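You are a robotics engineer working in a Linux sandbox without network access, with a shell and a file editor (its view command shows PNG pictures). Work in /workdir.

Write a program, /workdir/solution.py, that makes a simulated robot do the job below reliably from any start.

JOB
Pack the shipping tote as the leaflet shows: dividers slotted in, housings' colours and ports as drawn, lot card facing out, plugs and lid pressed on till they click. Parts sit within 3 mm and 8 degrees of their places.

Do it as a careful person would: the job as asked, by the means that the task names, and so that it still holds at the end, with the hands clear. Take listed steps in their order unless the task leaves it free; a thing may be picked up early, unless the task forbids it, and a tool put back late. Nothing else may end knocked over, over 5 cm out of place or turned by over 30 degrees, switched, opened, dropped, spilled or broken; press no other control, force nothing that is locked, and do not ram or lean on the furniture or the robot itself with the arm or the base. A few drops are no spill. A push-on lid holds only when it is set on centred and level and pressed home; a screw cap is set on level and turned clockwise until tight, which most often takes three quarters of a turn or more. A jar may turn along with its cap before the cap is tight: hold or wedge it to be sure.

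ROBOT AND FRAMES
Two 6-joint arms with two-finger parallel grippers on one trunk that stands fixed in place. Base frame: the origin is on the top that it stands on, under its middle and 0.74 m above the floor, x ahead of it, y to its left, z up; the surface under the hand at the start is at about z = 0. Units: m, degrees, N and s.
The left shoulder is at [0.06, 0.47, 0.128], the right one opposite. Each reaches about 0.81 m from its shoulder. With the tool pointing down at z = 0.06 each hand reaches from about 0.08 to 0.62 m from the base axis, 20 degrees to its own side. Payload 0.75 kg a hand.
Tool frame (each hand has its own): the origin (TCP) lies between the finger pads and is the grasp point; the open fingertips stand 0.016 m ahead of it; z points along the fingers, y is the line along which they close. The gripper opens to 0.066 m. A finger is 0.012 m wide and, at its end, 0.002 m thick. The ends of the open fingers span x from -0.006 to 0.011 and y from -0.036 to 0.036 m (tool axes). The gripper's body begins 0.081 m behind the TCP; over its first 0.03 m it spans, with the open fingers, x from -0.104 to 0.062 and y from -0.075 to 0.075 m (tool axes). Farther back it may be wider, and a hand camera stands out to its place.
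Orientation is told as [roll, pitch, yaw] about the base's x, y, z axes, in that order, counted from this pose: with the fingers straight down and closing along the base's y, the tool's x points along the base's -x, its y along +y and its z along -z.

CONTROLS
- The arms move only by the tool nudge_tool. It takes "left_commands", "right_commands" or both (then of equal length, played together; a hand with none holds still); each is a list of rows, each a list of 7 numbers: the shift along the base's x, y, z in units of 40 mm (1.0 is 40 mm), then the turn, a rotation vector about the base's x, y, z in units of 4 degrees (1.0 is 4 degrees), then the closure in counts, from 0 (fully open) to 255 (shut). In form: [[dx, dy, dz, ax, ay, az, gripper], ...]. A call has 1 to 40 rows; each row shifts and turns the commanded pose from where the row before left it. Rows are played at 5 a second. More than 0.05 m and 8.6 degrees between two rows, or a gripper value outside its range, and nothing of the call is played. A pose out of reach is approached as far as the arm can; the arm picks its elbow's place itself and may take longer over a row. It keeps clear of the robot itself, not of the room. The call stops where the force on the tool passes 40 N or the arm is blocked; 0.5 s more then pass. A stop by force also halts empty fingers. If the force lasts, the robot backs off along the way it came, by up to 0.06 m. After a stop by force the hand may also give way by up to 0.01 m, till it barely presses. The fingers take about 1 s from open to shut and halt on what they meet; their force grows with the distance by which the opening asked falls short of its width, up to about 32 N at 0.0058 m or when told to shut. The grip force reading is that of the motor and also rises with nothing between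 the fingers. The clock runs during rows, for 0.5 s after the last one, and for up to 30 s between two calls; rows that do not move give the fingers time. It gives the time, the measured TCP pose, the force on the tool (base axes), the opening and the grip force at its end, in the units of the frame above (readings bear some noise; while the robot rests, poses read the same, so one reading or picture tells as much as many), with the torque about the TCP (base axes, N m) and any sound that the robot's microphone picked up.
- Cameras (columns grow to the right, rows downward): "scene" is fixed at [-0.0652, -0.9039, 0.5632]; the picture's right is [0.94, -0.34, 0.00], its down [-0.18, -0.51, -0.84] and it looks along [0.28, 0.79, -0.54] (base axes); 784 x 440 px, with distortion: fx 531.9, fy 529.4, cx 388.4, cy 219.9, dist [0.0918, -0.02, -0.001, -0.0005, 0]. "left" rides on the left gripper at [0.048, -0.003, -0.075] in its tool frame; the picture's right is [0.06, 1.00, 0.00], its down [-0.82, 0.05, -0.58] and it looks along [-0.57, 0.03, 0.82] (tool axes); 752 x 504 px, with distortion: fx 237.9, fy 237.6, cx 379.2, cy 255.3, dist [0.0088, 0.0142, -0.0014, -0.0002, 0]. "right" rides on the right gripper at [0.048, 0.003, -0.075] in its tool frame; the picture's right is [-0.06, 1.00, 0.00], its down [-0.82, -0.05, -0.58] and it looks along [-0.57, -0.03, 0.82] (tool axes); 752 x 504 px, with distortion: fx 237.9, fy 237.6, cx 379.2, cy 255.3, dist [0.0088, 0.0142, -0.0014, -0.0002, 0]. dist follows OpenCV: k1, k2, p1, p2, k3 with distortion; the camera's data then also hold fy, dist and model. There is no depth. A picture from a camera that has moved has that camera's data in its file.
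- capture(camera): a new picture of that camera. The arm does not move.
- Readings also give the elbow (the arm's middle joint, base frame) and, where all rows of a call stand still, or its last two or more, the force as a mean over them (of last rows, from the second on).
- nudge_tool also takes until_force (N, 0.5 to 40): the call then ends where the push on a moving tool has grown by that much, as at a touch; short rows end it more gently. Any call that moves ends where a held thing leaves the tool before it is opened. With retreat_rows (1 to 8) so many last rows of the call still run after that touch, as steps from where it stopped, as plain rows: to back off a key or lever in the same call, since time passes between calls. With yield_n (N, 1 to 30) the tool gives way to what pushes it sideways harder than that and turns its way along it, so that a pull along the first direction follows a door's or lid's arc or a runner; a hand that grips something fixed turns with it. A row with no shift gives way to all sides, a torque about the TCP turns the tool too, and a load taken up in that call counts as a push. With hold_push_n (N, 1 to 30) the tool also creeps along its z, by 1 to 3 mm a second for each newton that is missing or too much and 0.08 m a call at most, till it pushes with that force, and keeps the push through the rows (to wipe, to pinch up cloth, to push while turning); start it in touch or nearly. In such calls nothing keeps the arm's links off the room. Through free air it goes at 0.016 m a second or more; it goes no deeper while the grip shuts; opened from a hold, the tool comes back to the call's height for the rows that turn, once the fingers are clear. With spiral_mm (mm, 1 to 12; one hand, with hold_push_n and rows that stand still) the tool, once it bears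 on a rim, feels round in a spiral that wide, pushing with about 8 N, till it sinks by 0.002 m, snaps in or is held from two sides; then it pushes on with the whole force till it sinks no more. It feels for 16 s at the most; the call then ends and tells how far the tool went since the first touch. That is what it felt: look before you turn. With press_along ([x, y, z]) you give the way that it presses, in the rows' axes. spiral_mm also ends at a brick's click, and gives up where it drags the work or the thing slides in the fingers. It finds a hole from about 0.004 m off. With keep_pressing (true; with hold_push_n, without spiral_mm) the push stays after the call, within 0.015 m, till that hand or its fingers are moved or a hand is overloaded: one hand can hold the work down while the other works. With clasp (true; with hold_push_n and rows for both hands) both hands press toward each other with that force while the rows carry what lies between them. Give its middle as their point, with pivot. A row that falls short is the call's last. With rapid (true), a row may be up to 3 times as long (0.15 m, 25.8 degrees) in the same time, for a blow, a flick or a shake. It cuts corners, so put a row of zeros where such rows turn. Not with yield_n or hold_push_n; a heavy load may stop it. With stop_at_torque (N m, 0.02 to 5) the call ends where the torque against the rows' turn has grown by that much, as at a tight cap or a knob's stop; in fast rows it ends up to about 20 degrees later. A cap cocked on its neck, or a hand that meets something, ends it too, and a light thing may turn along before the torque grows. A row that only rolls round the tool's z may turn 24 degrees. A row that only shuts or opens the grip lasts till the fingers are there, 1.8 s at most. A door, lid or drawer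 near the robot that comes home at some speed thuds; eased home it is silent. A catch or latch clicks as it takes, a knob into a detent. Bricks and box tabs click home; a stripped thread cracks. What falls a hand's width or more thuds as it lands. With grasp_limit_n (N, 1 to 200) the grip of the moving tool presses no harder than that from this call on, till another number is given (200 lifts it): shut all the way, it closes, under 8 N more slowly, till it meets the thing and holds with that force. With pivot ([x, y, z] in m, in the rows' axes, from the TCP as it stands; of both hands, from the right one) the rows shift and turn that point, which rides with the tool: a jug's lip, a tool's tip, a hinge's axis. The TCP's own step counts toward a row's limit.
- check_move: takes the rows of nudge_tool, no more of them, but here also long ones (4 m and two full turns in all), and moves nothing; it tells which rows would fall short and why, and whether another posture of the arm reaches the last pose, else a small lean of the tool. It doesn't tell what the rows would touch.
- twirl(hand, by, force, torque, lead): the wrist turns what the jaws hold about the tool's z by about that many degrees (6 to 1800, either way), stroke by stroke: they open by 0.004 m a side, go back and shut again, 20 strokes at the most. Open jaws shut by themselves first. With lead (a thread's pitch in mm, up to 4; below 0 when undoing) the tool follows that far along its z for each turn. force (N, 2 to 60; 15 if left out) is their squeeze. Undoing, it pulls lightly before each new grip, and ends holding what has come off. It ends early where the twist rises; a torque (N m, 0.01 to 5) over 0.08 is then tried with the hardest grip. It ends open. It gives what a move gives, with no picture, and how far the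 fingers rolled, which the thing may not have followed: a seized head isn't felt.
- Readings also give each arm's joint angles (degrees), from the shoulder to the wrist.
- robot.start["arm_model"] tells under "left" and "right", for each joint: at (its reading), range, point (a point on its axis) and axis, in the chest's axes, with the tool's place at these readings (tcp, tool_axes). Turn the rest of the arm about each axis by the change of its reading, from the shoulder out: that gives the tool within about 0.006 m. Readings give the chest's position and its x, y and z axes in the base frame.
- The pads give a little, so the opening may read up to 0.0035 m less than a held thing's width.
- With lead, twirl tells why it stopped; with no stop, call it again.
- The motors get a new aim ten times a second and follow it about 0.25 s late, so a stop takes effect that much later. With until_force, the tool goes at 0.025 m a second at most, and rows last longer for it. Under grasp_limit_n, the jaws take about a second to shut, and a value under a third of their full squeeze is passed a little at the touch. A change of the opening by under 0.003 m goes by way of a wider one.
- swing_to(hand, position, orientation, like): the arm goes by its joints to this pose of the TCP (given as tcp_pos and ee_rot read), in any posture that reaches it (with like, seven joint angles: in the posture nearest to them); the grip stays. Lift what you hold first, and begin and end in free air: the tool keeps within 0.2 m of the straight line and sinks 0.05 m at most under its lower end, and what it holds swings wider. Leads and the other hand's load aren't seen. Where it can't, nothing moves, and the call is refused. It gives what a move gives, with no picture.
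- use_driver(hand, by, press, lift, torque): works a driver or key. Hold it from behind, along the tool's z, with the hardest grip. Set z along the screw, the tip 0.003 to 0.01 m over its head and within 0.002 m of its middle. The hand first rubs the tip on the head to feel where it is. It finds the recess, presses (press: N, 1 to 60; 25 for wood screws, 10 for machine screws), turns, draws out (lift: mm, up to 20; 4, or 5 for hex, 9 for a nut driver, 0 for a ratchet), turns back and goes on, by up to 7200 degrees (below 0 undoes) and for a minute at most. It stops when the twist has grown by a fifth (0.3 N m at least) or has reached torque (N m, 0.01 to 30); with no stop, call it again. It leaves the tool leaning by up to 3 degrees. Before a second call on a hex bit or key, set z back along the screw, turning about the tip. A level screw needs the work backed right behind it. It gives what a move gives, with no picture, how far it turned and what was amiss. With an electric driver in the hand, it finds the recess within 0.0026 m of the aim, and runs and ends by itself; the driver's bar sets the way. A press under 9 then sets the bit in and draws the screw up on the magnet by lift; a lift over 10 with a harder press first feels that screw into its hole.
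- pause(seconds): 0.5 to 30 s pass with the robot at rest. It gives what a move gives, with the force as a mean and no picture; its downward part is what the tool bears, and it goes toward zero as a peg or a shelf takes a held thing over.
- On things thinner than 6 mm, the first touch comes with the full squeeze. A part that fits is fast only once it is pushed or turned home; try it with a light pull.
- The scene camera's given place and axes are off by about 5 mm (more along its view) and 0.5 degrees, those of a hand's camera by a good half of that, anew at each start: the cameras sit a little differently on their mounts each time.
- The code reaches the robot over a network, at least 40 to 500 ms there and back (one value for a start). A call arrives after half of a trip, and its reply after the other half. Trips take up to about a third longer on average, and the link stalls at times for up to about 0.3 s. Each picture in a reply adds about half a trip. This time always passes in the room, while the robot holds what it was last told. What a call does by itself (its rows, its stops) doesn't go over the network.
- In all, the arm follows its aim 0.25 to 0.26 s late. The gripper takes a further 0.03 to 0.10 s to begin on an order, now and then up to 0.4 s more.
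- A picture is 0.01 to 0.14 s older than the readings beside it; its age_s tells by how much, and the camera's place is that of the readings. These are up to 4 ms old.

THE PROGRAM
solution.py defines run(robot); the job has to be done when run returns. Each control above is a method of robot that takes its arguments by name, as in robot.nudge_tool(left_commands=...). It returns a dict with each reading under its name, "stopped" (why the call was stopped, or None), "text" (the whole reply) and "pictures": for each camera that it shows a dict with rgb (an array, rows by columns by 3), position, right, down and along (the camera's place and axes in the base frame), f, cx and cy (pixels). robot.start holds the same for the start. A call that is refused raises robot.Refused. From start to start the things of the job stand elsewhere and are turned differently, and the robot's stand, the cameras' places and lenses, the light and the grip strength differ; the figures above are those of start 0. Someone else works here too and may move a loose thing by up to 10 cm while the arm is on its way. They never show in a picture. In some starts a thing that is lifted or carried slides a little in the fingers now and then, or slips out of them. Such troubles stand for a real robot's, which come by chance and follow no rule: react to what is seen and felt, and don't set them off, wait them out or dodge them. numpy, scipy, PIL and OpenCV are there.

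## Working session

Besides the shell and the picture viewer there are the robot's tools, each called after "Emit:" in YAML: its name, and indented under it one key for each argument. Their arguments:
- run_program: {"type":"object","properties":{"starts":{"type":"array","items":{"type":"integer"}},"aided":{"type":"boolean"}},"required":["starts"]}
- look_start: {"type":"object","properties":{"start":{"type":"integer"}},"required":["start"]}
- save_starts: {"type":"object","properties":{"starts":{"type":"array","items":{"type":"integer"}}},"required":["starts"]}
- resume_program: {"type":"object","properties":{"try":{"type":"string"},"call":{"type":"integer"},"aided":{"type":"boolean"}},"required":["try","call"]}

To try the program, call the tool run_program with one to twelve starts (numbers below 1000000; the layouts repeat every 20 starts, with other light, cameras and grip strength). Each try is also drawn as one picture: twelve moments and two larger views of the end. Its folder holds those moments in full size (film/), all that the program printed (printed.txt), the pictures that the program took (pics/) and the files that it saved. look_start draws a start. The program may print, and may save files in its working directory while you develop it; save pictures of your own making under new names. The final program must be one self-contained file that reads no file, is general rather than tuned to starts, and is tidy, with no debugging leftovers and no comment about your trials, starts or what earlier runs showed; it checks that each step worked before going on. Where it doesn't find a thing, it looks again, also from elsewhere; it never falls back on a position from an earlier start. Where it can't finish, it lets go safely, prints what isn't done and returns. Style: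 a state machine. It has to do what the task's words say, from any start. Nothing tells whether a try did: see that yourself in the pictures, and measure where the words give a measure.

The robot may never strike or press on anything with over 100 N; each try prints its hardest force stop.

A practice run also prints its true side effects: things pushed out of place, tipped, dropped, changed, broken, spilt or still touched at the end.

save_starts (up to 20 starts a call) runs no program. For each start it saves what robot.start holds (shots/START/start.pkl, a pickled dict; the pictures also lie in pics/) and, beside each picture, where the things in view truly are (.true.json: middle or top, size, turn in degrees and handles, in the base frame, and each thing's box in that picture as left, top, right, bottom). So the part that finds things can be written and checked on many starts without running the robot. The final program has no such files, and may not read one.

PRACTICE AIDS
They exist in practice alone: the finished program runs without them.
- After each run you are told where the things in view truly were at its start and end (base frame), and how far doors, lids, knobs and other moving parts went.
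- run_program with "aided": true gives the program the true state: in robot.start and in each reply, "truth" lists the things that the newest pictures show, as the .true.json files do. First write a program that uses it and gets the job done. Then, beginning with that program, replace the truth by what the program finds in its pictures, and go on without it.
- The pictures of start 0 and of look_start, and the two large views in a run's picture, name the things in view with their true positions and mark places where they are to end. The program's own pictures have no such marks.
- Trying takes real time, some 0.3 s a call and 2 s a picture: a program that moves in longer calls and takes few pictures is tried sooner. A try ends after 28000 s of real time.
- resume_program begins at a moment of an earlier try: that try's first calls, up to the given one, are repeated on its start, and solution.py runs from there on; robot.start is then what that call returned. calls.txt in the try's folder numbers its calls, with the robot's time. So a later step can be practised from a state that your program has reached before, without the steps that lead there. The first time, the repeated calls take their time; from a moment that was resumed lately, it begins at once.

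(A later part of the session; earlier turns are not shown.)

```bash
cd /workdir && ./st purporan 021_start{9,10,12,14,15} | cut -c1-110
```

```text
9:184 l0 T 6 -0.2,-0.3,8.2/0 0.0,-0.2,3.5/1 0.1,-0.3,0.3/0 -0.0,-0.2,0.2/4P
9:206 l15 F 6 -1.3,0.1,9.6/0 -0.8,-0.9,4.7/2 -0.8,-1.1,4.3/5 -0.7,-1.0,4.2/7
9:218 l15 F 10 -1.3,-0.3,9.4/-2 -0.6,0.2,5.3/-1 -0.9,0.2,4.6/1 -0.6,-0.2,2.8/4
9:230 l15 F 10 -1.3,0.8,6.6/0 -1.4,0.2,5.5/4 -1.3,0.2,5.4/7 0.1,-0.2,2.6/3P
9:279 l0 T 8 0.3,0.4,3.0/0 0.5,-0.1,2.6/0 -0.0,-0.8,1.2/-0 0.3,-0.1,-0.2/6P
9:303 l0 T 7 -0.1,0.6,7.6/-1 2.2,0.0,3.9/3 2.3,-0.7,0.6/2 2.2,-0.7,0.6/4P
9:323 l0 T 5 -0.2,-0.0,11.4/1 -0.6,0.0,9.1/0 0.9,-0.4,0.6/0 0.7,-0.4,0.6/4P
9:369 l0 T 5 0.9,-0.5,8.7/0 0.3,0.2,7.2/-1 -1.1,-0.3,2.1/1 0.2,0.8,-0.1/10P
10:188 l0 T 7 -0.0,0.5,8.1/-0 0.9,-0.2,3.7/2 1.4,-0.7,0.4/0 1.0,-0.1,-0.4/8P
10:214 l15 T 9 0.3,0.8,10.3/-1 -1.0,0.4,7.2/-0 0.2,-0.1,2.4/-0 -1.8,1.6,0.6/6P
10:239 l15 T 6 0.6,0.0,7.9/-2 -1.3,0.5,3.8/1 -2.1,0.1,1.5/1 -2.3,-0.4,-0.2/3P
10:266 l0 T 10 1.2,-0.9,6.1/-0 1.7,-1.1,4.2/5 1.3,-0.8,1.0/1 1.1,-0.9,0.3/5P
10:290 l0 F 6 -0.2,0.6,9.4/-2 -1.0,2.0,8.2/-1 -0.8,1.2,5.8/-0 -0.1,0.5,3.0/0
10:301 l0 T 9 0.6,-0.4,3.2/1 1.0,-0.8,3.0/-1 0.9,-0.9,1.8/-0 -0.2,-0.0,0.6/3P
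10:343 l0 T 7 -0.8,-0.1,3.3/-0 -1.1,-0.2,2.7/1 -1.5,-0.2,0.9/1 -1.6,-0.3,0.5/4P
12:186 l0 T 6 1.9,-0.5,2.7/2 1.8,-0.5,2.6/1 2.2,-0.3,0.6/0 0.7,-0.3,-0.2/5P
12:216 l0 T 11 -0.9,-0.2,4.0/-1 -1.0,-0.1,2.9/-0 -0.4,-0.4,0.7/-0 0.4,-0.3,-0.6/5P
12:244 l15 T 8 -0.6,0.6,8.4/-2 -0.5,0.5,6.1/-0 0.5,0.0,1.6/-0 -0.2,-0.5,0.0/6P
12:264 l0 F 5 -1.0,0.2,9.9/0 3.1,-0.1,4.8/4 3.0,-0.2,4.7/6 2.8,-0.0,4.0/8
12:274 l0 F 8 -0.6,0.3,9.1/0 0.8,0.1,3.5/3 0.6,0.1,3.4/3 0.5,0.1,3.1/5
12:286 l0 T 10 -0.3,-0.9,8.4/-2 0.6,-1.6,5.0/0 1.8,-0.3,0.8/1 1.6,-0.4,0.7/3P
12:313 l0 T 9 -0.3,0.3,6.8/-3 -0.7,0.1,7.9/-2 0.0,-0.1,2.3/-0 -1.2,0.7,0.2/8P
12:339 l15 T 8 0.9,0.5,8.1/-0 0.5,0.1,3.9/-1 -0.5,0.0,1.6/3 -0.5,0.0,1.5/2P
14:170 l0 T 6 0.3,0.7,2.7/0 0.1,0.9,2.5/1 -0.0,1.0,2.1/0 -0.4,0.9,-0.9/9P
14:190 l0 T 5 -0.7,-0.5,8.4/-1 0.3,0.2,3.8/1 -0.1,1.5,1.0/1 -0.0,1.3,-0.2/6P
14:216 l0 T 9 -0.5,-0.8,8.4/-2 0.1,0.5,3.0/-0 -0.2,-0.4,2.4/1 -0.2,0.0,-0.6/4P
14:242 l0 T 11 0.3,-1.0,5.5/-1 0.5,-0.0,3.0/2 0.4,0.2,0.4/1 0.4,0.2,0.3/4P
14:269 l0 T 8 -0.3,-0.7,7.6/-2 0.4,-0.4,5.4/-1 0.1,-0.7,2.3/-1 -0.9,-2.4,-0.7/10P
14:298 l15 F 11 0.7,-0.7,6.5/-0 1.0,-0.1,3.7/2 0.8,0.8,2.1/5 0.7,0.7,2.1/7P
14:308 l15 F 8 -0.6,-0.6,9.0/-1 0.2,1.2,4.5/3 -0.2,0.6,4.2/6 -0.2,0.7,4.2/9
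14:317 l15 F 7 -0.8,1.4,4.0/1 -0.1,1.1,3.6/5 -0.1,1.1,3.6/6 1.1,1.2,2.0/5P
15:184 l0 T 11 1.1,-0.5,3.2/-1 1.0,-0.5,3.2/-0 0.5,-0.6,1.8/-0 -0.4,0.0,-0.9/7P
15:227 l0 T 7 -0.1,0.8,7.7/-1 -0.9,-0.9,3.3/2 -1.7,-1.3,-0.2/-0 -1.4,-0.8,-0.6/6P
15:256 l30 F 8 -1.2,1.2,7.4/-0 0.3,0.6,6.8/-1 -0.0,0.9,7.4/-1 -0.5,-0.0,6.1/6
15:267 l30 F 9 -1.3,-1.6,9.0/1 -1.2,-1.4,8.7/1 -1.7,-1.7,7.8/5 -1.8,-2.6,6.2/10
15:277 l30 F 8 -1.5,-0.1,10.9/4 -0.8,-2.2,7.8/2 -1.2,-2.8,6.2/10 -2.2,-2.0,5.1/6P
15:393 l0 T 10 -0.2,0.9,9.2/-2 -0.7,1.3,5.1/0 -1.6,-0.1,0.8/0 -1.1,0.1,0.3/5P
15:416 l0 T 5 -0.4,0.1,9.8/-0 0.6,-0.7,4.0/3 1.0,-1.3,0.6/0 1.0,-1.3,0.5/3P
15:436 l0 T 5 -0.6,0.6,7.8/1 0.5,-0.5,2.7/-1 1.4,-0.5,0.3/0 1.3,-0.4,0.3/4P
15:478 l0 T 6 1.0,-0.5,9.1/-1 -1.3,-0.9,3.6/2 -1.4,-0.6,1.2/3 -1.4,-0.4,0.6/2P
```

```bash
cd /workdir && cat > dev/h6.py <<'E'
import sys;sys.path.insert(0,'dev')
from rp import *
out=[]
for run,n in [a.split(':') for a in sys.argv[1:]]:
    m=loadrun(run);m.KEEP=lambda n:False;f=m.Arm.follow
    def g(s,ps,speed=0.2):
        q0,aim=s.q.copy(),s.aim.copy();f0=s.force.copy();f(s,ps,speed)
        if speed<0.03: out.append((run,m.G['r'].n,s.name,speed,q0,aim,np.array(ps[-1]),s.q.copy(),f0,s.force.copy(),s.held.shape.name if s.held else ''))
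    m.Arm.follow=g;replay(m,run,int(n))
pickle.dump(out,open('v/dips.pkl','wb'));print(len(out))
E
time python3 dev/h6.py 021_start12:345 021_start14:320 021_start9:330 021_start10:345
python3 - <<'E'
import sys;sys.path.insert(0,'/workdir/dev')
from rp import *
from core import *
np.set_printoptions(precision=2,suppress=True,linewidth=200)
D=pickle.load(open('/workdir/v/dips.pkl','rb'));k=0
for run,n,nm,sp,q0,aim,want,q,f0,f1,h in D:
    if sp==0.02 and f1[2]<1.2 and 'hous' in h and k<22:
        k+=1;e=difference(forward(SHOULDERS[nm],q)@shift(z=.03),forward(SHOULDERS[nm],want)@shift(z=.03))[:3]*1e3;e=turn_z(-q[0])[:3,:3]@e
        print(n,'sl',np.round((aim+Arm.SAG-q0)/Arm.PLAY,1)[:5],'want %.2f'%((want-q0)[1]/DEG),((q-q0)/DEG)[:5],e.round(1))
E
```

```text
358
184 sl [1. 1. 1. 1. 1.] want 0.13 [-0.01  0.31 -0.13 -0.02  0.13] [-0.2 -0.2 -1. ]
212 sl [-0.9 -1.   1.   1.  -1. ] want 0.70 [ 0.    0.43 -0.1   0.21 -0.21] [2.  0.8 2.5]
213 sl [-0.9  1.   1.   1.  -1. ] want 0.33 [-0.    0.18 -0.06 -0.01 -0.02] [ 0.8 -0.1  1.4]
214 sl [-0.9  1.   1.   1.  -0.9] want 0.19 [ 0.03  0.16  0.21 -0.02 -0.27] [-0.2  0.2 -0.8]
241 sl [ 0.9 -1.   1.  -1.  -1. ] want 0.58 [ 0.02  0.13  0.22 -0.   -0.35] [1.1 0.2 3.8]
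242 sl [ 0.8  1.   1.  -1.  -1. ] want 0.44 [ 0.07  0.34  0.16 -0.12 -0.12] [-0.2  0.3  0.2]
283 sl [ 0.9 -1.   1.   1.   1. ] want 0.67 [-0.01  0.12  0.46  0.21 -0.49] [0.5 0.7 2.6]
311 sl [ 0.6 -1.   1.   0.8 -1. ] want 0.78 [-0.04  0.7   0.04  0.13 -0.24] [0.9 0.2 0.4]
336 sl [-0.7  1.   1.  -1.  -1. ] want 0.93 [-0.04  0.57  0.21 -0.12 -0.55] [ 1.4 -0.3  1.9]
166 sl [-1.  1.  1.  1. -1.] want 0.69 [-0.03  0.55  0.11  0.17 -0.1 ] [0.1 0.4 0.7]
168 sl [-0.6  1.   1.   1.  -1. ] want 0.12 [ 0.01 -0.02  0.12 -0.08 -0.16] [ 0.2 -0.2  0.6]
188 sl [1.  1.  1.  1.  0.9] want 0.29 [-0.13  0.32  0.05  0.   -0.02] [-0.4 -1.  -0.5]
213 sl [ 0.8 -1.   0.9 -1.   1. ] want 0.82 [ 0.01  0.7   0.05  0.02 -0.08] [0.3 0.1 0.7]
214 sl [ 0.7  1.   0.9 -1.   1. ] want 0.21 [ 0.01  0.06  0.03 -0.01 -0.31] [1.4 0.  0.9]
238 sl [ 0.7 -1.   1.   1.  -1. ] want 0.61 [ 0.    0.01  0.26  0.16 -0.53] [1.9 0.6 3.9]
240 sl [ 1.  1.  1.  1. -1.] want 0.18 [-0.02  0.52 -0.4  -0.03  0.33] [ 0.2 -0.3 -1.1]
266 sl [ 0.6 -1.   1.  -0.8 -1. ] want 0.63 [ 0.07  0.01  0.4  -0.06 -0.34] [0.7 0.5 3.8]
267 sl [ 0.6  1.   1.  -0.8 -1. ] want 0.41 [ 0.01  0.37 -0.08 -0.06 -0.2 ] [ 1.3 -0.2  0.8]
294 sl [ 0.9 -1.   1.   1.  -1. ] want 0.72 [ 0.03  0.19 -0.01  0.18 -0.06] [1.5 0.9 4.6]
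313 sl [-1.   1.   0.9 -1.  -1. ] want 0.71 [-0.05  0.31  0.58 -0.29 -0.74] [ 0.5 -1.6  0.1]
181 sl [ 0.9  1.   1.   1.  -1. ] want 0.66 [-0.01  0.54 -0.03 -0.02 -0.19] [ 1.2 -0.1  1.3]
182 sl [ 1.  1.  1.  1. -1.] want 0.23 [-0.01  0.39 -0.04  0.02 -0.13] [ 0.4  0.  -1.3]
real	1m0.751s
user	1m0.129s
sys	0m0.588s
```

```bash
cd /workdir && ls && wc -l src/*.py && cat src/88_handler.py
```

```text
__pycache__
build.py
dev
ed.py
ev
lg
lt
mont.py
pics
runs
shots
solution.py
src
st
start0
v
   157 src/10_geometry.py
   327 src/20_shapes.py
   282 src/30_vision.py
    85 src/40_calibration.py
   241 src/50_arm.py
   226 src/60_recognition.py
   172 src/70_scene.py
   324 src/80_planner.py
   152 src/85_surveyor.py
   308 src/88_handler.py
   186 src/90_packer.py
  2460 total


# ------------------------------------------------------------------ handling

@dataclass(eq=False)
class Place:
    """A part's pose in the tote, how far above that it first may touch, and its push.

    A divider passes the rim turned by its skew, which gives both its ends room.
    """
    shape: Shape
    pose: np.ndarray
    entry: float
    push: float
    clicks: bool = False
    skew: float = 0.0


POCKETS = (-0.076, 0.0, 0.076)
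ROWS = {PURPLE_HOUSING: 0.033, ORANGE_HOUSING: -0.033}
STEPS = (
    [Place(LONG_DIVIDER, shift(z=0.009), 0.032, 6, skew=14 * DEG)],
    [Place(SHORT_DIVIDER, standing(x, 0, 90 * DEG, 0.009), 0.032, 6, skew=22 * DEG)
     for x in (-0.038, 0.038)],
    *([Place(shape, shift(x, y, 0.004), 0.005, 6) for x in POCKETS] for shape, y in ROWS.items()),
    [Place(PLUG, shift(x + PORT_X, y, 0.02), 0.006, 15, True)
     for x, y in product(POCKETS, ROWS.values())],
    [Place(CARD, shift(0, -0.0802, 0.008), 0.012, 4)],
    [Place(LID, shift(z=0.043), 0.007, 25, True)],
)


def squared(pose, grip):
    """A part's pose in tool axes, once the pads have centred and squared it."""
    between = pose @ grip.frame
    axis = between[:3, 1] * np.sign(between[1, 1])
    return shift(y=-between[1, 3]) @ turned_about(pose, between[:3, 3], np.cross(axis, (0, 1, 0)))


def nearest_alike(shape, pose, wanted):
    return min(shape.alike(pose), key=lambda alike: length(difference(alike, wanted)[3:]))


class Handler:
    """Picks parts up, carries them and sets them in, measuring before each touch."""

    def __init__(self, scene, planner):
        self.scene, self.planner = scene, planner

    def measure(self, arm, view, part, mm):
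        """Fits a loose part anew; tells if it is still there, and turned as it was."""
        settled = part.corners[:, 2].min() < 3 * MM and abs(part.pose[2, :3]).max() > 0.995
        lean = 0.3 if settled else 3
        doubt = (on_table(part.pose, mm, mm, 0.5 if settled or part.upright else 1.5, lean)
                 + self.scene.calibration.doubt(arm.name, arm.q, part.pose))
        screens = [solid for solid in self.scene.obstacles(but=part)
                   if nearby([solid], part.middle, 0.1)]
        fit = best_match(view, part, doubt, screens)
        shown = contrast(view, Thing(part.shape, fit.pose))
        if fit.good() and (shown is None or shown > (0.08 if part.shape.twins == 1 else -0.08)):
            part.pose = fit.pose
            return True
        self.scene.forget(part)
        self.scene.notice(view)
        self.scene.leads.append(([part.shape], part.middle))
        return False

    def measure_held(self, arm, viewer, view):
        """Fits a held part, which may have slid in the fingers; tells if it fits."""
        held, into = arm.held.within(arm.tool), adjoint(inverse(arm.held.pose) @ shift(*FINGERTIP))
        doubt = arm.held.doubt + into @ spread(0.15, 0.2) @ into.T
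        if viewer is not arm:
            doubt = doubt + spread(0.6, 0.3)
        edge_on = held.shape.colour & WHITE and abs(apply(inverse(held.pose), view.eye)[1]) < 0.02
        unseen = np.array([1, 0, 1, 0, 1, 0]) * (0.99 if edge_on else 0)
        screens = self.scene.tote_solids() + self.scene.screens(viewer, loads=False)
        fit = match(view, held, doubt * np.outer(1 - unseen, 1 - unseen), screens, search=False)
        if not (fit.good(0.9) or edge_on):
            slid = doubt + into @ spread((6, 0.3, 4), (0.5, 10, 0.5)) @ into.T
            other = best_match(view, held, slid, screens)
            fit = other if other.share + other.weakest > fit.share + fit.weakest + 0.25 else fit
        if fit.good():
            arm.held.pose = inverse(arm.tool) @ fit.pose
            arm.held.doubt = fit.covariance + doubt * np.outer(unseen, unseen)
        return fit.good()

    def measure_packed(self, view, thing, mm=1.0, degrees=1.5):
        """Fits a part in the tote anew; tells if it fits."""
        screens = [] if thing.shape is LID else self.scene.tote_solids(but=thing)
        screens += [solid for arm in self.scene.arms if arm.held
                    for solid in arm.held.within(arm.tool).solids]
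        fit = best_match(view, thing.within(self.scene.tote), spread(mm, degrees), screens)
        if fit.good():
            thing.pose = inverse(self.scene.tote) @ fit.pose
        return fit.good()

    def opening(self, part, goal, grip):
        """As wide as there is room for, up to 8 mm on either side of the part."""
        near = nearby(self.scene.obstacles(but=part), part.middle, 0.15)
        room = clearance(apply(goal, finger_points(grip.width)), near)
        return min(grip.width + 2 * np.clip(room, 3 * MM, 8 * MM), WIDEST)

    def take(self, arm, part, grip):
        """Shuts the fingers on a part; tells if they hold it."""
        in_hand = squared(inverse(arm.tool) @ part.pose, grip)
        opened = arm.asked_opening
        arm.grip(0)
        if not max(grip.width - 0.004, grip.width / 4) < arm.opening < grip.width + 0.002:
            arm.mishaps.append(arm.q)
            arm.grip(opened)
            return False
        into = adjoint(inverse(in_hand) @ shift(*FINGERTIP))
        doubt = into @ spread((1 + part.shape.body.half[0] * 10, 0.5, 0.7), (1, 1.5, 1)) @ into.T
        arm.held = Load(part.shape, in_hand, doubt=doubt, width=arm.opening)
        return True

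    def reach(self, part, leg):
        """Takes the fingers down to a part, looking twice on the way; tells if it is there."""
        arm = leg.arm
        part.pose = leg.source
        if not self.planner.travel(arm, raised(part.pose @ leg.grasp, HOVER)):
            arm.mishaps.append(arm.posture(part.pose @ leg.grasp))
            raise Trouble(f"there is no way to the {part.shape.name}")
        if not self.measure(arm, self.scene.look(arm), part, 3):
            return False
        if length(difference(part.pose, leg.source)[:3]) > 0.012:
            return False
        arm.asked_opening = (leg.grip.width if leg.slides
                             else self.opening(part, part.pose @ leg.grasp, leg.grip))
        arm.move(raised(part.pose @ leg.grasp, 0.024))
        if not self.measure(arm, self.scene.look(arm), part, 1):
            return False
        goal = part.pose @ leg.grasp
        arm.settle(raised(goal, 0.02), across=1.2 * MM, height=6 * MM, tries=3)
        arm.move(goal, 0.04)
        arm.settle(goal, across=1.5 * MM, height=MM, tries=3)
        arm.touch_down(4 * MM if leg.slides or np.ptp(part.corners[:, 2]) < 6 * MM else 0)
        return True

    def pick(self, part, leg):
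        """Grips a part and lifts it; tells if it has it."""
        if not (self.reach(part, leg) and self.take(leg.arm, part, leg.grip)):
            return False
        self.scene.forget(part)
        leg.arm.move(raised(leg.arm.tool, HOVER), 0.08)
        return True

    def drag(self, part, leg):
        if self.reach(part, leg):
            leg.arm.wipe(leg.target[:3, 3] - leg.source[:3, 3], 2.5)
            part.pose = leg.arm.tool @ inverse(leg.grasp)
            self.scene.calibration.tote_touched()

    def hand_over(self, leg):
        """Holds a part out, and has the other hand take it."""
        giver, taker, grasp = leg.arm, leg.taker.arm, leg.taker.grasp

        def goal(back):
            return giver.tool @ giver.held.pose @ grasp @ shift(z=-back)

        if not self.planner.travel(giver, leg.target @ leg.grasp):
            raise Trouble("there is no way to the other hand")
        self.measure_held(giver, giver, self.scene.look(giver))
        if not self.planner.travel(taker, goal(0.06), alone=False):
            raise Trouble("the other hand cannot get at the part")
        giver.held.doubt = giver.held.doubt + spread(2, 0.7)
        taker.asked_opening = leg.taker.grip.width + 0.016
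        for back in (0.03, 0.0):
            if not self.measure_held(giver, taker, self.scene.look(taker)):
                giver.grip(0)
            taker.move(goal(back), 0.04)
            taker.settle(goal(back), across=1.2 * MM, height=1.2 * MM, tries=4)
        if not self.take(taker, giver.held.within(giver.tool), leg.taker.grip):
            taker.move(goal(0.06))
            raise Trouble("the other hand did not get hold of the part")
        giver.held = None
        giver.grip(giver.opening + 0.016)
        giver.move(giver.tool @ shift(z=-0.06))

    def observe(self, arm, target):
        """Brings the other hand to where it sees a held part from the side; tells if it could."""
        viewer, subject = self.scene.other(arm), np.r_[target[:2, 3], 0.075]
        azimuths = bearing(viewer, subject) + np.array([0, 20, -20, 40, -40, 60, -60]) * DEG
        poses = [viewpoint(subject, azimuth, elevation * DEG, distance)
                 for elevation, distance in ((35, 0.25), (35, 0.3), (25, 0.35))
                 for azimuth in azimuths if abs(np.sin(azimuth - heading(target))) > 0.5]
        return self.planner.view_from(viewer, poses, alone=False, room=0.03)

    def carrier(self, place):
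        """The packed housing that a plug's place is in."""
        return next(thing for thing in self.scene.packed
                    if thing.shape in ROWS and thing.distance(place.pose[:3, 3]) < 0)

    def sight(self, arm, viewers, place):
        """Measures the tote and the held part in the same pictures."""
        seen = []
        for viewer in viewers:
            view = self.scene.look(viewer)
            hidden = viewer is arm and place.shape is LID and len(viewers) > 1
            seen.append((not hidden and self.scene.follow_tote(viewer, view),
                         self.measure_held(arm, viewer, view)))
            if place.shape is PLUG:
                self.measure_packed(view, self.carrier(place), (0.7, 0.7, 0.2), (0.3, 0.3, 1))
        tote_seen, part_seen = np.any(seen, axis=0)
        if not part_seen:
            arm.grip(0)
        if not tote_seen and (len(viewers) > 1 or place.shape is not LID):
            raise Trouble("the tote is not where it was")

    def goal(self, leg, place):
        """The tool's pose when the held part is seated."""
        seat = place.pose
        if place.shape is PLUG:
            seat = shift(*apply(self.carrier(place).pose, (PORT_X, 0, 0.022))[:2], seat[2, 3])
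        target = nearest_alike(place.shape, self.scene.tote @ seat, leg.target)
        if length(difference(target, leg.target)[:3]) > 0.02:
            raise Trouble("the tote has moved")
        return target @ inverse(leg.arm.held.pose)

    def insert(self, leg, place):
        """Lines the held part up over its place, seats it and lets go."""
        arm = leg.arm
        if not self.planner.travel(arm, raised(self.goal(leg, place), HOVER + 0.01)):
            raise Trouble("there is no way to the tote")
        viewers = [arm]
        if place.shape.colour & (WHITE | BLUE) and self.observe(arm, leg.target):
            viewers.insert(0, self.scene.other(arm))
        self.sight(arm, viewers, place)
        for attempt in range(5):
            lift = place.entry + (0.016 if place.skew else 0.007)
            arm.move(raised(self.goal(leg, place), lift), 0.06)
            self.sight(arm, viewers, place)
            if place.skew:
                self.pass_rim(arm, raised(self.goal(leg, place), place.entry), place.skew)
                self.sight(arm, viewers, place)
            if self.seat(arm, self.goal(leg, place), place, feel=attempt > 1):
                self.release(arm, 0.006)
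                return
        raise Trouble(f"the {place.shape.name} does not go in")

    def pass_rim(self, arm, goal, skew):
        """Takes a divider, turned aside, down between the walls to just above a pose."""
        foot = arm.held.pose[:3, 3]
        self.scene.calibration.tote_touched()
        arm.settle(arm.undipped(raised(goal, 0.007), 0.007), foot, 1.2 * MM, 2.5 * MM)
        straight = arm.q[5]
        arm.roll_to(self.planner.freer_roll(arm, skew))
        for aim in (5.5, 7, 7):
            height = -arm.miss(goal, foot)[2]
            if height > 7.5 * MM:
                arm.dip(max(height - aim * MM, MM))
        arm.roll_to(straight)

    def seat(self, arm, goal, place, feel):
        """Dips the part into its place, feeling round if asked to; tells if it is home."""
        foot, clicks = arm.held.pose[:3, 3], arm.clicks

        def height():
            return -arm.miss(goal, foot)[2]

        def home():
            return arm.clicks > clicks if place.clicks else height() < 0.4 * place.entry

        def entered():
            return height() < place.entry - 2.5 * MM or home()

        def blocked():
            return arm.touches if place.skew else arm.force[2] > 6

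        self.scene.calibration.tote_touched()
        arm.settle(arm.undipped(raised(goal, place.entry), 3.5 * MM), foot, twist=0.5 * DEG)
        for _ in range(3):
            if not (entered() or blocked()):
                arm.dip(min(height() - place.entry + 3.5 * MM, 6 * MM))
        if entered() and not (place.skew and blocked()):
            arm.press(3 if home() else place.push, height())
        if feel and not (place.skew or home()):
            arm.press(place.push, height(), spiral_mm=3)
        seated = home()
        arm.ease(max(arm.force[2], 0))
        return seated

    def unburden(self, arm):
        """Lowers and lets go of a part that has brought the tote up with it."""
        for _ in range(12):
            if arm.moment < 0.5 * arm.FRICTION:
                arm.dip(6 * MM)
        self.release(arm, 0.006)

    def release(self, arm, wider):
        arm.held = None
        arm.grip(min(arm.opening + wider, WIDEST))
        arm.move(raised(arm.tool, HOVER), 0.08)

    def set_down(self, leg):
        """Stands the held part on the table, if its place there is still free."""
        arm = leg.arm
        if not self.planner.travel(arm, raised(leg.target @ inverse(arm.held.pose), HOVER)):
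            raise Trouble("there is no way to a free place")
        self.measure_held(arm, arm, self.scene.look(arm))
        goal, foot = leg.target @ inverse(arm.held.pose), arm.held.pose[:3, 3]
        arm.move(raised(goal, 0.005), 0.06)
        for _ in range(4):
            height = -arm.miss(goal, foot)[2]
            if height > 0.7 * MM:
                arm.dip(height)
        self.scene.remember(arm.held.within(arm.tool))
        self.release(arm, 0.016)
```

```bash
cd /workdir && cat src/90_packer.py && cat src/50_arm.py
```

```text
# ------------------------------------------------------------------- packing

class State(Enum):
    PREPARE = auto()
    CHOOSE = auto()
    PICK = auto()
    DRAG = auto()
    CARRY = auto()
    HAND_OVER = auto()
    INSERT = auto()
    SET_DOWN = auto()
    CHECK = auto()
    RECOVER = auto()
    LEAVE = auto()
    DONE = auto()


class Packer:
    """The state machine. Each state is a method that returns the next state."""
    PATIENCE = 14

    def __init__(self, robot):
        self.scene = Scene(robot)
        self.planner = Planner(self.scene)
        self.surveyor = Surveyor(self.scene, self.planner)
        self.handler = Handler(self.scene, self.planner)
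        self.prepared = False
        self.filled = {}
        self.part = self.place = self.leg = self.trouble = None
        self.attempts = 0

    def run(self):
        state = State.PREPARE
        while state is not State.DONE:
            try:
                state = getattr(self, state.name.lower())()
            except Trouble as trouble:
                print(f"{state.name.lower()}: {trouble}")
                self.attempts += 1
                if state is State.LEAVE:
                    break
                state = State.RECOVER if self.attempts < self.PATIENCE else State.LEAVE
        missing = [place.shape.name for step in STEPS for place in step if place not in self.filled]
        print("Not done: " + ", ".join(missing) if missing else "The tote is packed.")

    def prepare(self):
        self.surveyor.place_cameras()
        self.surveyor.find_leaflet()
        self.surveyor.find_tote()
        self.surveyor.calibrate_arms()
        self.surveyor.survey()
        self.prepared = True
        return State.CHOOSE

    def choose(self):
        """Takes the easiest part and place of the first step that is not done."""
        steps = [[place for place in step if place not in self.filled] for step in STEPS]
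        places = next((step for step in steps if step), None)
        if places is None or self.attempts >= self.PATIENCE:
            return State.LEAVE
        shape = places[0].shape
        if not self.surveyor.search(shape):
            print(f"No {shape.name} is to be found.")
            return State.LEAVE
        options = []
        for part in self.surveyor.known(shape):
            picks = self.planner.picks(part, 15 if part.upright else 5)
            in_tote = Thing(TOTE, self.scene.tote).distance(part.middle) < 0.02
            for place in places:
                leg = self.planner.onto(part, picks, self.scene.tote @ place.pose)
                options.append(((not in_tote, leg.cost if leg else np.inf), part, picks, place))
        options.sort(key=lambda option: option[0])
        self.attempts += 1
        for _, self.part, picks, self.place in options:
            self.leg = self.planner.plan(self.part, picks, self.scene.tote @ self.place.pose)
            if self.leg:
                return State.PICK
        _, self.part, _, self.place = options[0]
        self.leg = self.planner.drag(self.part, self.scene.tote @ self.place.pose)
        if self.leg:
            return State.DRAG
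        self.surveyor.examine_anew(self.part)
        return State.CHOOSE

    def drag(self):
        self.handler.drag(self.part, self.leg)
        self.planner.withdraw(self.leg.arm)
        self.surveyor.examine_anew(self.part)
        return State.CHOOSE

    def onward(self):
        if self.leg.final:
            return State.INSERT
        return State.HAND_OVER if self.leg.taker else State.SET_DOWN

    def pick(self):
        if self.handler.pick(self.part, self.leg):
            return self.onward()
        self.planner.withdraw(self.leg.arm)
        if not self.part.upright:
            self.surveyor.examine_anew(self.part)
        return State.CHOOSE

    def hold(self):
        """A leg that begins with the grasp in which the part is held now."""
        leg = self.leg if self.leg.arm.held else self.leg.taker
        return replace(leg, grasp=inverse(leg.arm.held.pose), cost=0.0, final=True, taker=None)

    def carry(self):
        """Plans anew for a part that is in the hand."""
        leg = (self.planner.plan(self.part, [self.hold()], self.scene.tote @ self.place.pose)
               or self.planner.put_aside(self.part, self.hold()))
        if leg is None:
            return State.LEAVE
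        self.leg = leg
        return self.onward()

    def hand_over(self):
        self.handler.hand_over(self.leg)
        return State.CARRY

    def insert(self):
        self.handler.insert(self.leg, self.place)
        return State.CHECK

    def set_down(self):
        self.handler.set_down(self.leg)
        return State.CHOOSE

    def sits(self, place, thing):
        """Whether a part is seen in its place, from where the hand is or from elsewhere."""
        arm, spot = self.leg.arm, apply(self.scene.tote, place.pose[:3, 3])
        arm.grip(WIDEST)
        views = chain([(arm, self.scene.look(arm))], self.surveyor.views_of(spot, distance=0.22),
                      self.surveyor.views_of(spot, (40, 30), distance=0.3))
        for viewer, view in views:
            thing.pose = place.pose
            if self.scene.follow_tote(viewer, view) and self.handler.measure_packed(view, thing):
                off = thing.corners - Thing(place.shape, place.pose).corners
                if length(off.mean(0)) < 2.7 * MM and length(off).max() < 4 * MM:
                    return True
        return False

    def check(self):
        thing = Thing(self.place.shape, self.place.pose)
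        self.scene.packed.append(thing)
        if self.sits(self.place, thing):
            self.filled[self.place], self.attempts = thing, 0
        else:
            self.scene.packed.remove(thing)
            self.surveyor.examine_tote(thing.shape)
        return State.CHOOSE

    def recover(self):
        """Frees the hands and finds out what they hold and where things are now."""
        dropped = [arm.held.within(arm.tool) for arm in self.scene.arms if arm.lost_load]
        for arm in self.scene.arms:
            if arm.lost_load:
                arm.held = None
            elif arm.held and arm.burdened:
                self.handler.unburden(arm)
            self.planner.withdraw(arm)
        if not self.prepared:
            return State.PREPARE
        self.scene.calibration.tote_touched()
        self.surveyor.find_tote()
        for thing in dropped:
            if not self.surveyor.examine(thing.shape, thing.middle, 0.13):
                self.surveyor.examine_tote(thing.shape)
        return State.CARRY if any(arm.held for arm in self.scene.arms) else State.CHOOSE

    def leave(self):
        """Lets go of whatever is held and takes both hands clear."""
        for arm in self.scene.arms:
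            leg = arm.held and self.planner.put_aside(self.part, self.hold())
            if leg:
                self.handler.set_down(leg)
            self.planner.withdraw(arm)
            self.planner.park(arm)
        return State.DONE


def run(robot):
    Packer(robot).run()

# ---------------------------------------------------------------------- arms

SHOULDERS = {"left": np.array([0.06, 0.47, 0.128]), "right": np.array([0.06, -0.47, 0.128])}
WIDEST = 0.066


class Trouble(Exception):
    """A move or a check went wrong, so the step has to be taken up anew."""


@dataclass(eq=False)
class Load(Thing):
    """A part in the hand: its pose in tool axes, that pose's covariance and the opening."""
    doubt: np.ndarray = None
    width: float = 0.0


def camera_pose(picture):
    return frame(np.c_[picture["right"], picture["down"], picture["along"]], picture["position"])


class Arm:
    """Moves one arm by its joints and makes up for their friction.

    A joint stays put until its command is PLAY ahead of it; its slack, from -1 to 1,
    tells how much of that play is taken up, and on which side.
    """
    LOW = np.array([-170, -100, 26, -150, 8, -172]) * DEG
    HIGH = np.array([170, 68, 172, 150, 123, 172]) * DEG
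    PLAY = np.array([0.15, 0.72, 0.27, 0.13, 0.15, 0.12]) * DEG
    STIFFNESS = np.array([43, 265, 227, 78, 37, 10])
    SAG = np.array([0, 0, 0.3, 0, 0, 0]) * DEG
    FRICTION = 1.7

    def __init__(self, robot, name, calibration):
        self.robot, self.name, self.calibration = robot, name, calibration
        self.shoulder = SHOULDERS[name]
        self.clicks = 0
        self.mishaps = []
        self._read(robot.start)
        self.aim = self.q - self.SAG
        self.asked_opening = WIDEST
        picture = robot.start["pictures"][name]
        self.given_mount = inverse(forward(self.shoulder, self.q)) @ camera_pose(picture)
        self.mount = self.given_mount
        self.held = None

    def _read(self, reply):
        angles = Rotation.from_euler("xyz", reply[f"{self.name}_ee_rot"], degrees=True)
        pose = frame(angles.as_matrix(), reply[f"{self.name}_tcp_pos"]) @ DOWNWARD
        self.q = backward(self.shoulder, pose)
        self.opening = reply[f"{self.name}_width"]
        self.force = np.array(reply[f"{self.name}_wrist_force"])
        self.clicks += any(sound in reply.get("text", "") for sound in ("click", "snap"))

    @property
    def tool(self):
        return self.calibration.tool(self.name, self.q)

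    @property
    def solids(self):
        tool = self.tool
        return [(tool, solid) for solid in HAND_SOLIDS + finger_solids(self.opening)]

    @property
    def lost_load(self):
        return self.held is not None and self.opening < 0.45 * self.held.width

    @property
    def moment(self):
        """How hard the tool pushes down, as a torque at the shoulder."""
        return self.force[2] * length(self.tool[:2, 3] - self.shoulder[:2])

    @property
    def touches(self):
        return self.moment > self.FRICTION

    @property
    def burdened(self):
        return self.moment < -1.3 * self.FRICTION

    def posture(self, pose):
        return self.calibration.posture(self.name, pose)

    def mishaps_near(self, q):
        return sum(abs(q - posture).max() < 10 * DEG for posture in self.mishaps)

    def allows(self, q):
        return bool((q > self.LOW).all() and (q < self.HIGH).all()) and self.mishaps_near(q) < 2

    def _play(self, aims, **options):
        """Takes the command through these postures; tells why it stopped, if it did."""
        closure = float(np.clip(255 * (1 - self.asked_opening / WIDEST), 0, 255))
        rows = []
        for aim in aims:
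            step = difference(forward(self.shoulder, aim), forward(self.shoulder, self.aim))
            count = int(max(length(step[:3]) / 0.049, length(step[3:]) / (8.5 * DEG))) + 1
            rows += [np.r_[step[:3] / 0.04 / count, step[3:] / (4 * DEG) / count,
                           closure].tolist()] * count
            self.aim = aim
        for first in range(0, len(rows), 40):
            commands = {f"{self.name}_commands": rows[first:first + 40]}
            try:
                reply = self.robot.nudge_tool(**commands, **options)
            except self.robot.Refused as refusal:
                self.aim = self.q - self.SAG
                raise Trouble(f"the {self.name} arm refused a move: {refusal}") from refusal
            self._read(reply)
            stopped = reply["stopped"] or "out of reach" in reply["text"] and "it fell short"
            if stopped:
                self.aim = self.q - self.SAG
            if self.lost_load:
                raise Trouble(f"the {self.held.shape.name} slipped out of the fingers")
            if stopped:
                return stopped
        return None

    def _paced(self, postures, speed):
        """A posture for each row along a way, slower at its ends."""
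        way = np.vstack([self.q] + [np.linspace(a, b, 5)[1:]
                                    for a, b in zip([self.q] + postures, postures)])
        poses = [forward(self.shoulder, q) for q in way]
        steps = np.array([difference(b, a) for a, b in zip(poses, poses[1:])])
        rows = np.maximum(length(steps[:, :3]) * 5 / speed, length(steps[:, 3:]) / (7.5 * DEG))
        done = np.r_[0, np.cumsum(rows + 1e-9)]
        shares = np.cumsum([0.4] + [1] * int(done[-1] + 0.2) + [0.4])
        return np.array([np.interp(shares / shares[-1] * done[-1], done, joint)
                         for joint in way.T]).T

    def follow(self, postures, speed=0.2):
        """Moves freely through postures, given as the joints are to read."""
        slack = np.clip((self.aim + self.SAG - self.q) / self.PLAY, -1, 1)
        start, last, aims = self.q, self.q, []
        for q in self._paced(list(postures), speed):
            slack = np.clip(slack + (q - last) / (0.04 * DEG), -1, 1)
            aims.append(q - self.SAG + slack * self.PLAY)
            last = q
        stopped = self._play(aims + aims[-1:])
        if stopped:
            self.mishaps.append(last)
            raise Trouble(f"the {self.name} arm was stopped: {stopped}")
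        stuck = (self.q - start) * slack < 0.04 * DEG
        slack[stuck] = np.clip((self.aim + self.SAG - self.q) / self.PLAY, -1, 1)[stuck]
        self.aim = self.q - self.SAG + slack * self.PLAY

    def line(self, start, goal):
        """Postures along the straight way between two poses."""
        step = difference(goal, start)
        shares = np.linspace(0, 1, int(length(step[:3]) / 0.02) + 2)[1:]
        return [np.clip(self.posture(shift(*step[:3] * s) @ turned_about(
            start, start[:3, 3], step[3:] * s)), self.LOW, self.HIGH) for s in shares]

    def move(self, goal, speed=0.1):
        self.follow(self.line(self.tool, goal), speed)

    def miss(self, goal, point):
        """How far a point of the tool has yet to go, and the tool to turn."""
        return difference(goal @ shift(*point), self.tool @ shift(*point))

    def _nudged(self, goal, point, height):
        """A posture that brings a point of the tool to its goal, if need be by a slight lean.

        The heavy joints move in jerks, so they stay as they are while the wrist can
        make up for them and the point is within that height of its goal.
        """
        miss = self.miss(goal, point)
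        wrist = self.miss(goal, (0, 0, -HAND))
        out = unit(self.tool[:2, 3] - self.shoulder[:2])
        stretch = abs(wrist[:2] @ out) > 3 * MM
        swing = abs(wrist[:2] @ (-out[1], out[0])) > 3 * MM
        free = np.array([swing, stretch or abs(miss[2]) > height, stretch, True, True, True])
        weights = np.array([1, 1, free[1], 0.01, 0.01, 0.2])
        rates = jacobian(self.shoulder, backward(self.shoulder, self.tool), point)[:, free]
        q = self.q.copy()
        q[free] += 0.75 * np.linalg.lstsq(weights[:, None] * rates, weights * miss, rcond=None)[0]
        return np.clip(np.where(abs(q - self.q) > 0.035 * DEG, q, self.q), self.LOW, self.HIGH)

    def settle(self, goal, point=(0, 0, 0), across=0.8 * MM, height=1.5 * MM, twist=DEG, tries=6):
        """Works a point of the tool to its goal, within these tolerances, or to a touch."""
        for _ in range(tries):
            miss = self.miss(goal, point)
            if self.touches and miss[2] < 0:
                return
            if (length(miss[:2]) < across and abs(miss[2]) < height and abs(miss[5]) < twist
                    and length(miss[3:5]) < 1.5 * DEG):
                return
            self.follow([self._nudged(goal, point, height)], 0.025)

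    def grip(self, opening):
        self.asked_opening = opening
        self._play([self.aim] * 2)

    def dipped(self, q, depth):
        """The posture that is so much lower by the shoulder joint alone."""
        return q - np.eye(6)[1] * depth / jacobian(self.shoulder, q)[2, 1]

    def undipped(self, goal, depth):
        """The pose from which a dip of this depth leads to a goal."""
        return self.calibration.tool(self.name, self.dipped(self.posture(goal), -depth))

    def dip(self, depth):
        """Goes down a little by one joint, so that the others' friction has no say."""
        self.follow([self.dipped(self.q, depth)], 0.02)

    def touch_down(self, depth):
        """Dips by up to this depth, and stays in light touch with what it meets."""
        floor = self.tool[2, 3] - depth
        for _ in range(6):
            if not self.touches and self.tool[2, 3] > floor + 0.5 * MM:
                self.dip(min(self.tool[2, 3] - floor, 2 * MM))
        if self.touches:
            self.ease(self.force[2] - 2)

    def roll_to(self, angle):
        """Turns the last joint alone to a reading."""
        for _ in range(2):
            if abs(self.q[5] - angle) > 0.4 * DEG:
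                self.follow([np.r_[self.q[:5], angle]])

    def press(self, newtons, depth=0.0, **options):
        """Creeps down, for long enough to go so deep, until the tool pushes with this force."""
        rows = 6 + int(max(depth, 0) / 0.0024)
        self._play([self.aim] * rows, hold_push_n=newtons, press_along=[0, 0, -1], **options)
        self.aim = self.q - self.SAG

    def wipe(self, step, newtons):
        """Goes level by a step, in short rows, while it pushes down with this force."""
        goal = self.tool[:3, 3] + step
        for _ in range(2):
            rest, start = (goal - self.tool[:3, 3]) * (1, 1, 0), forward(self.shoulder, self.aim)
            shares = np.r_[0, 0, np.linspace(0, 1, int(length(rest) / 0.004) + 2)]
            self._play([backward(self.shoulder, shift(*rest * share) @ start) for share in shares],
                       hold_push_n=newtons, press_along=[0, 0, -1])

    def ease(self, newtons):
        """Takes back the lead of the command that a push has left."""
        rest = self.aim
        self.aim = rest - newtons * jacobian(self.shoulder, self.q)[2] / self.STIFFNESS
        self._play([rest])
```

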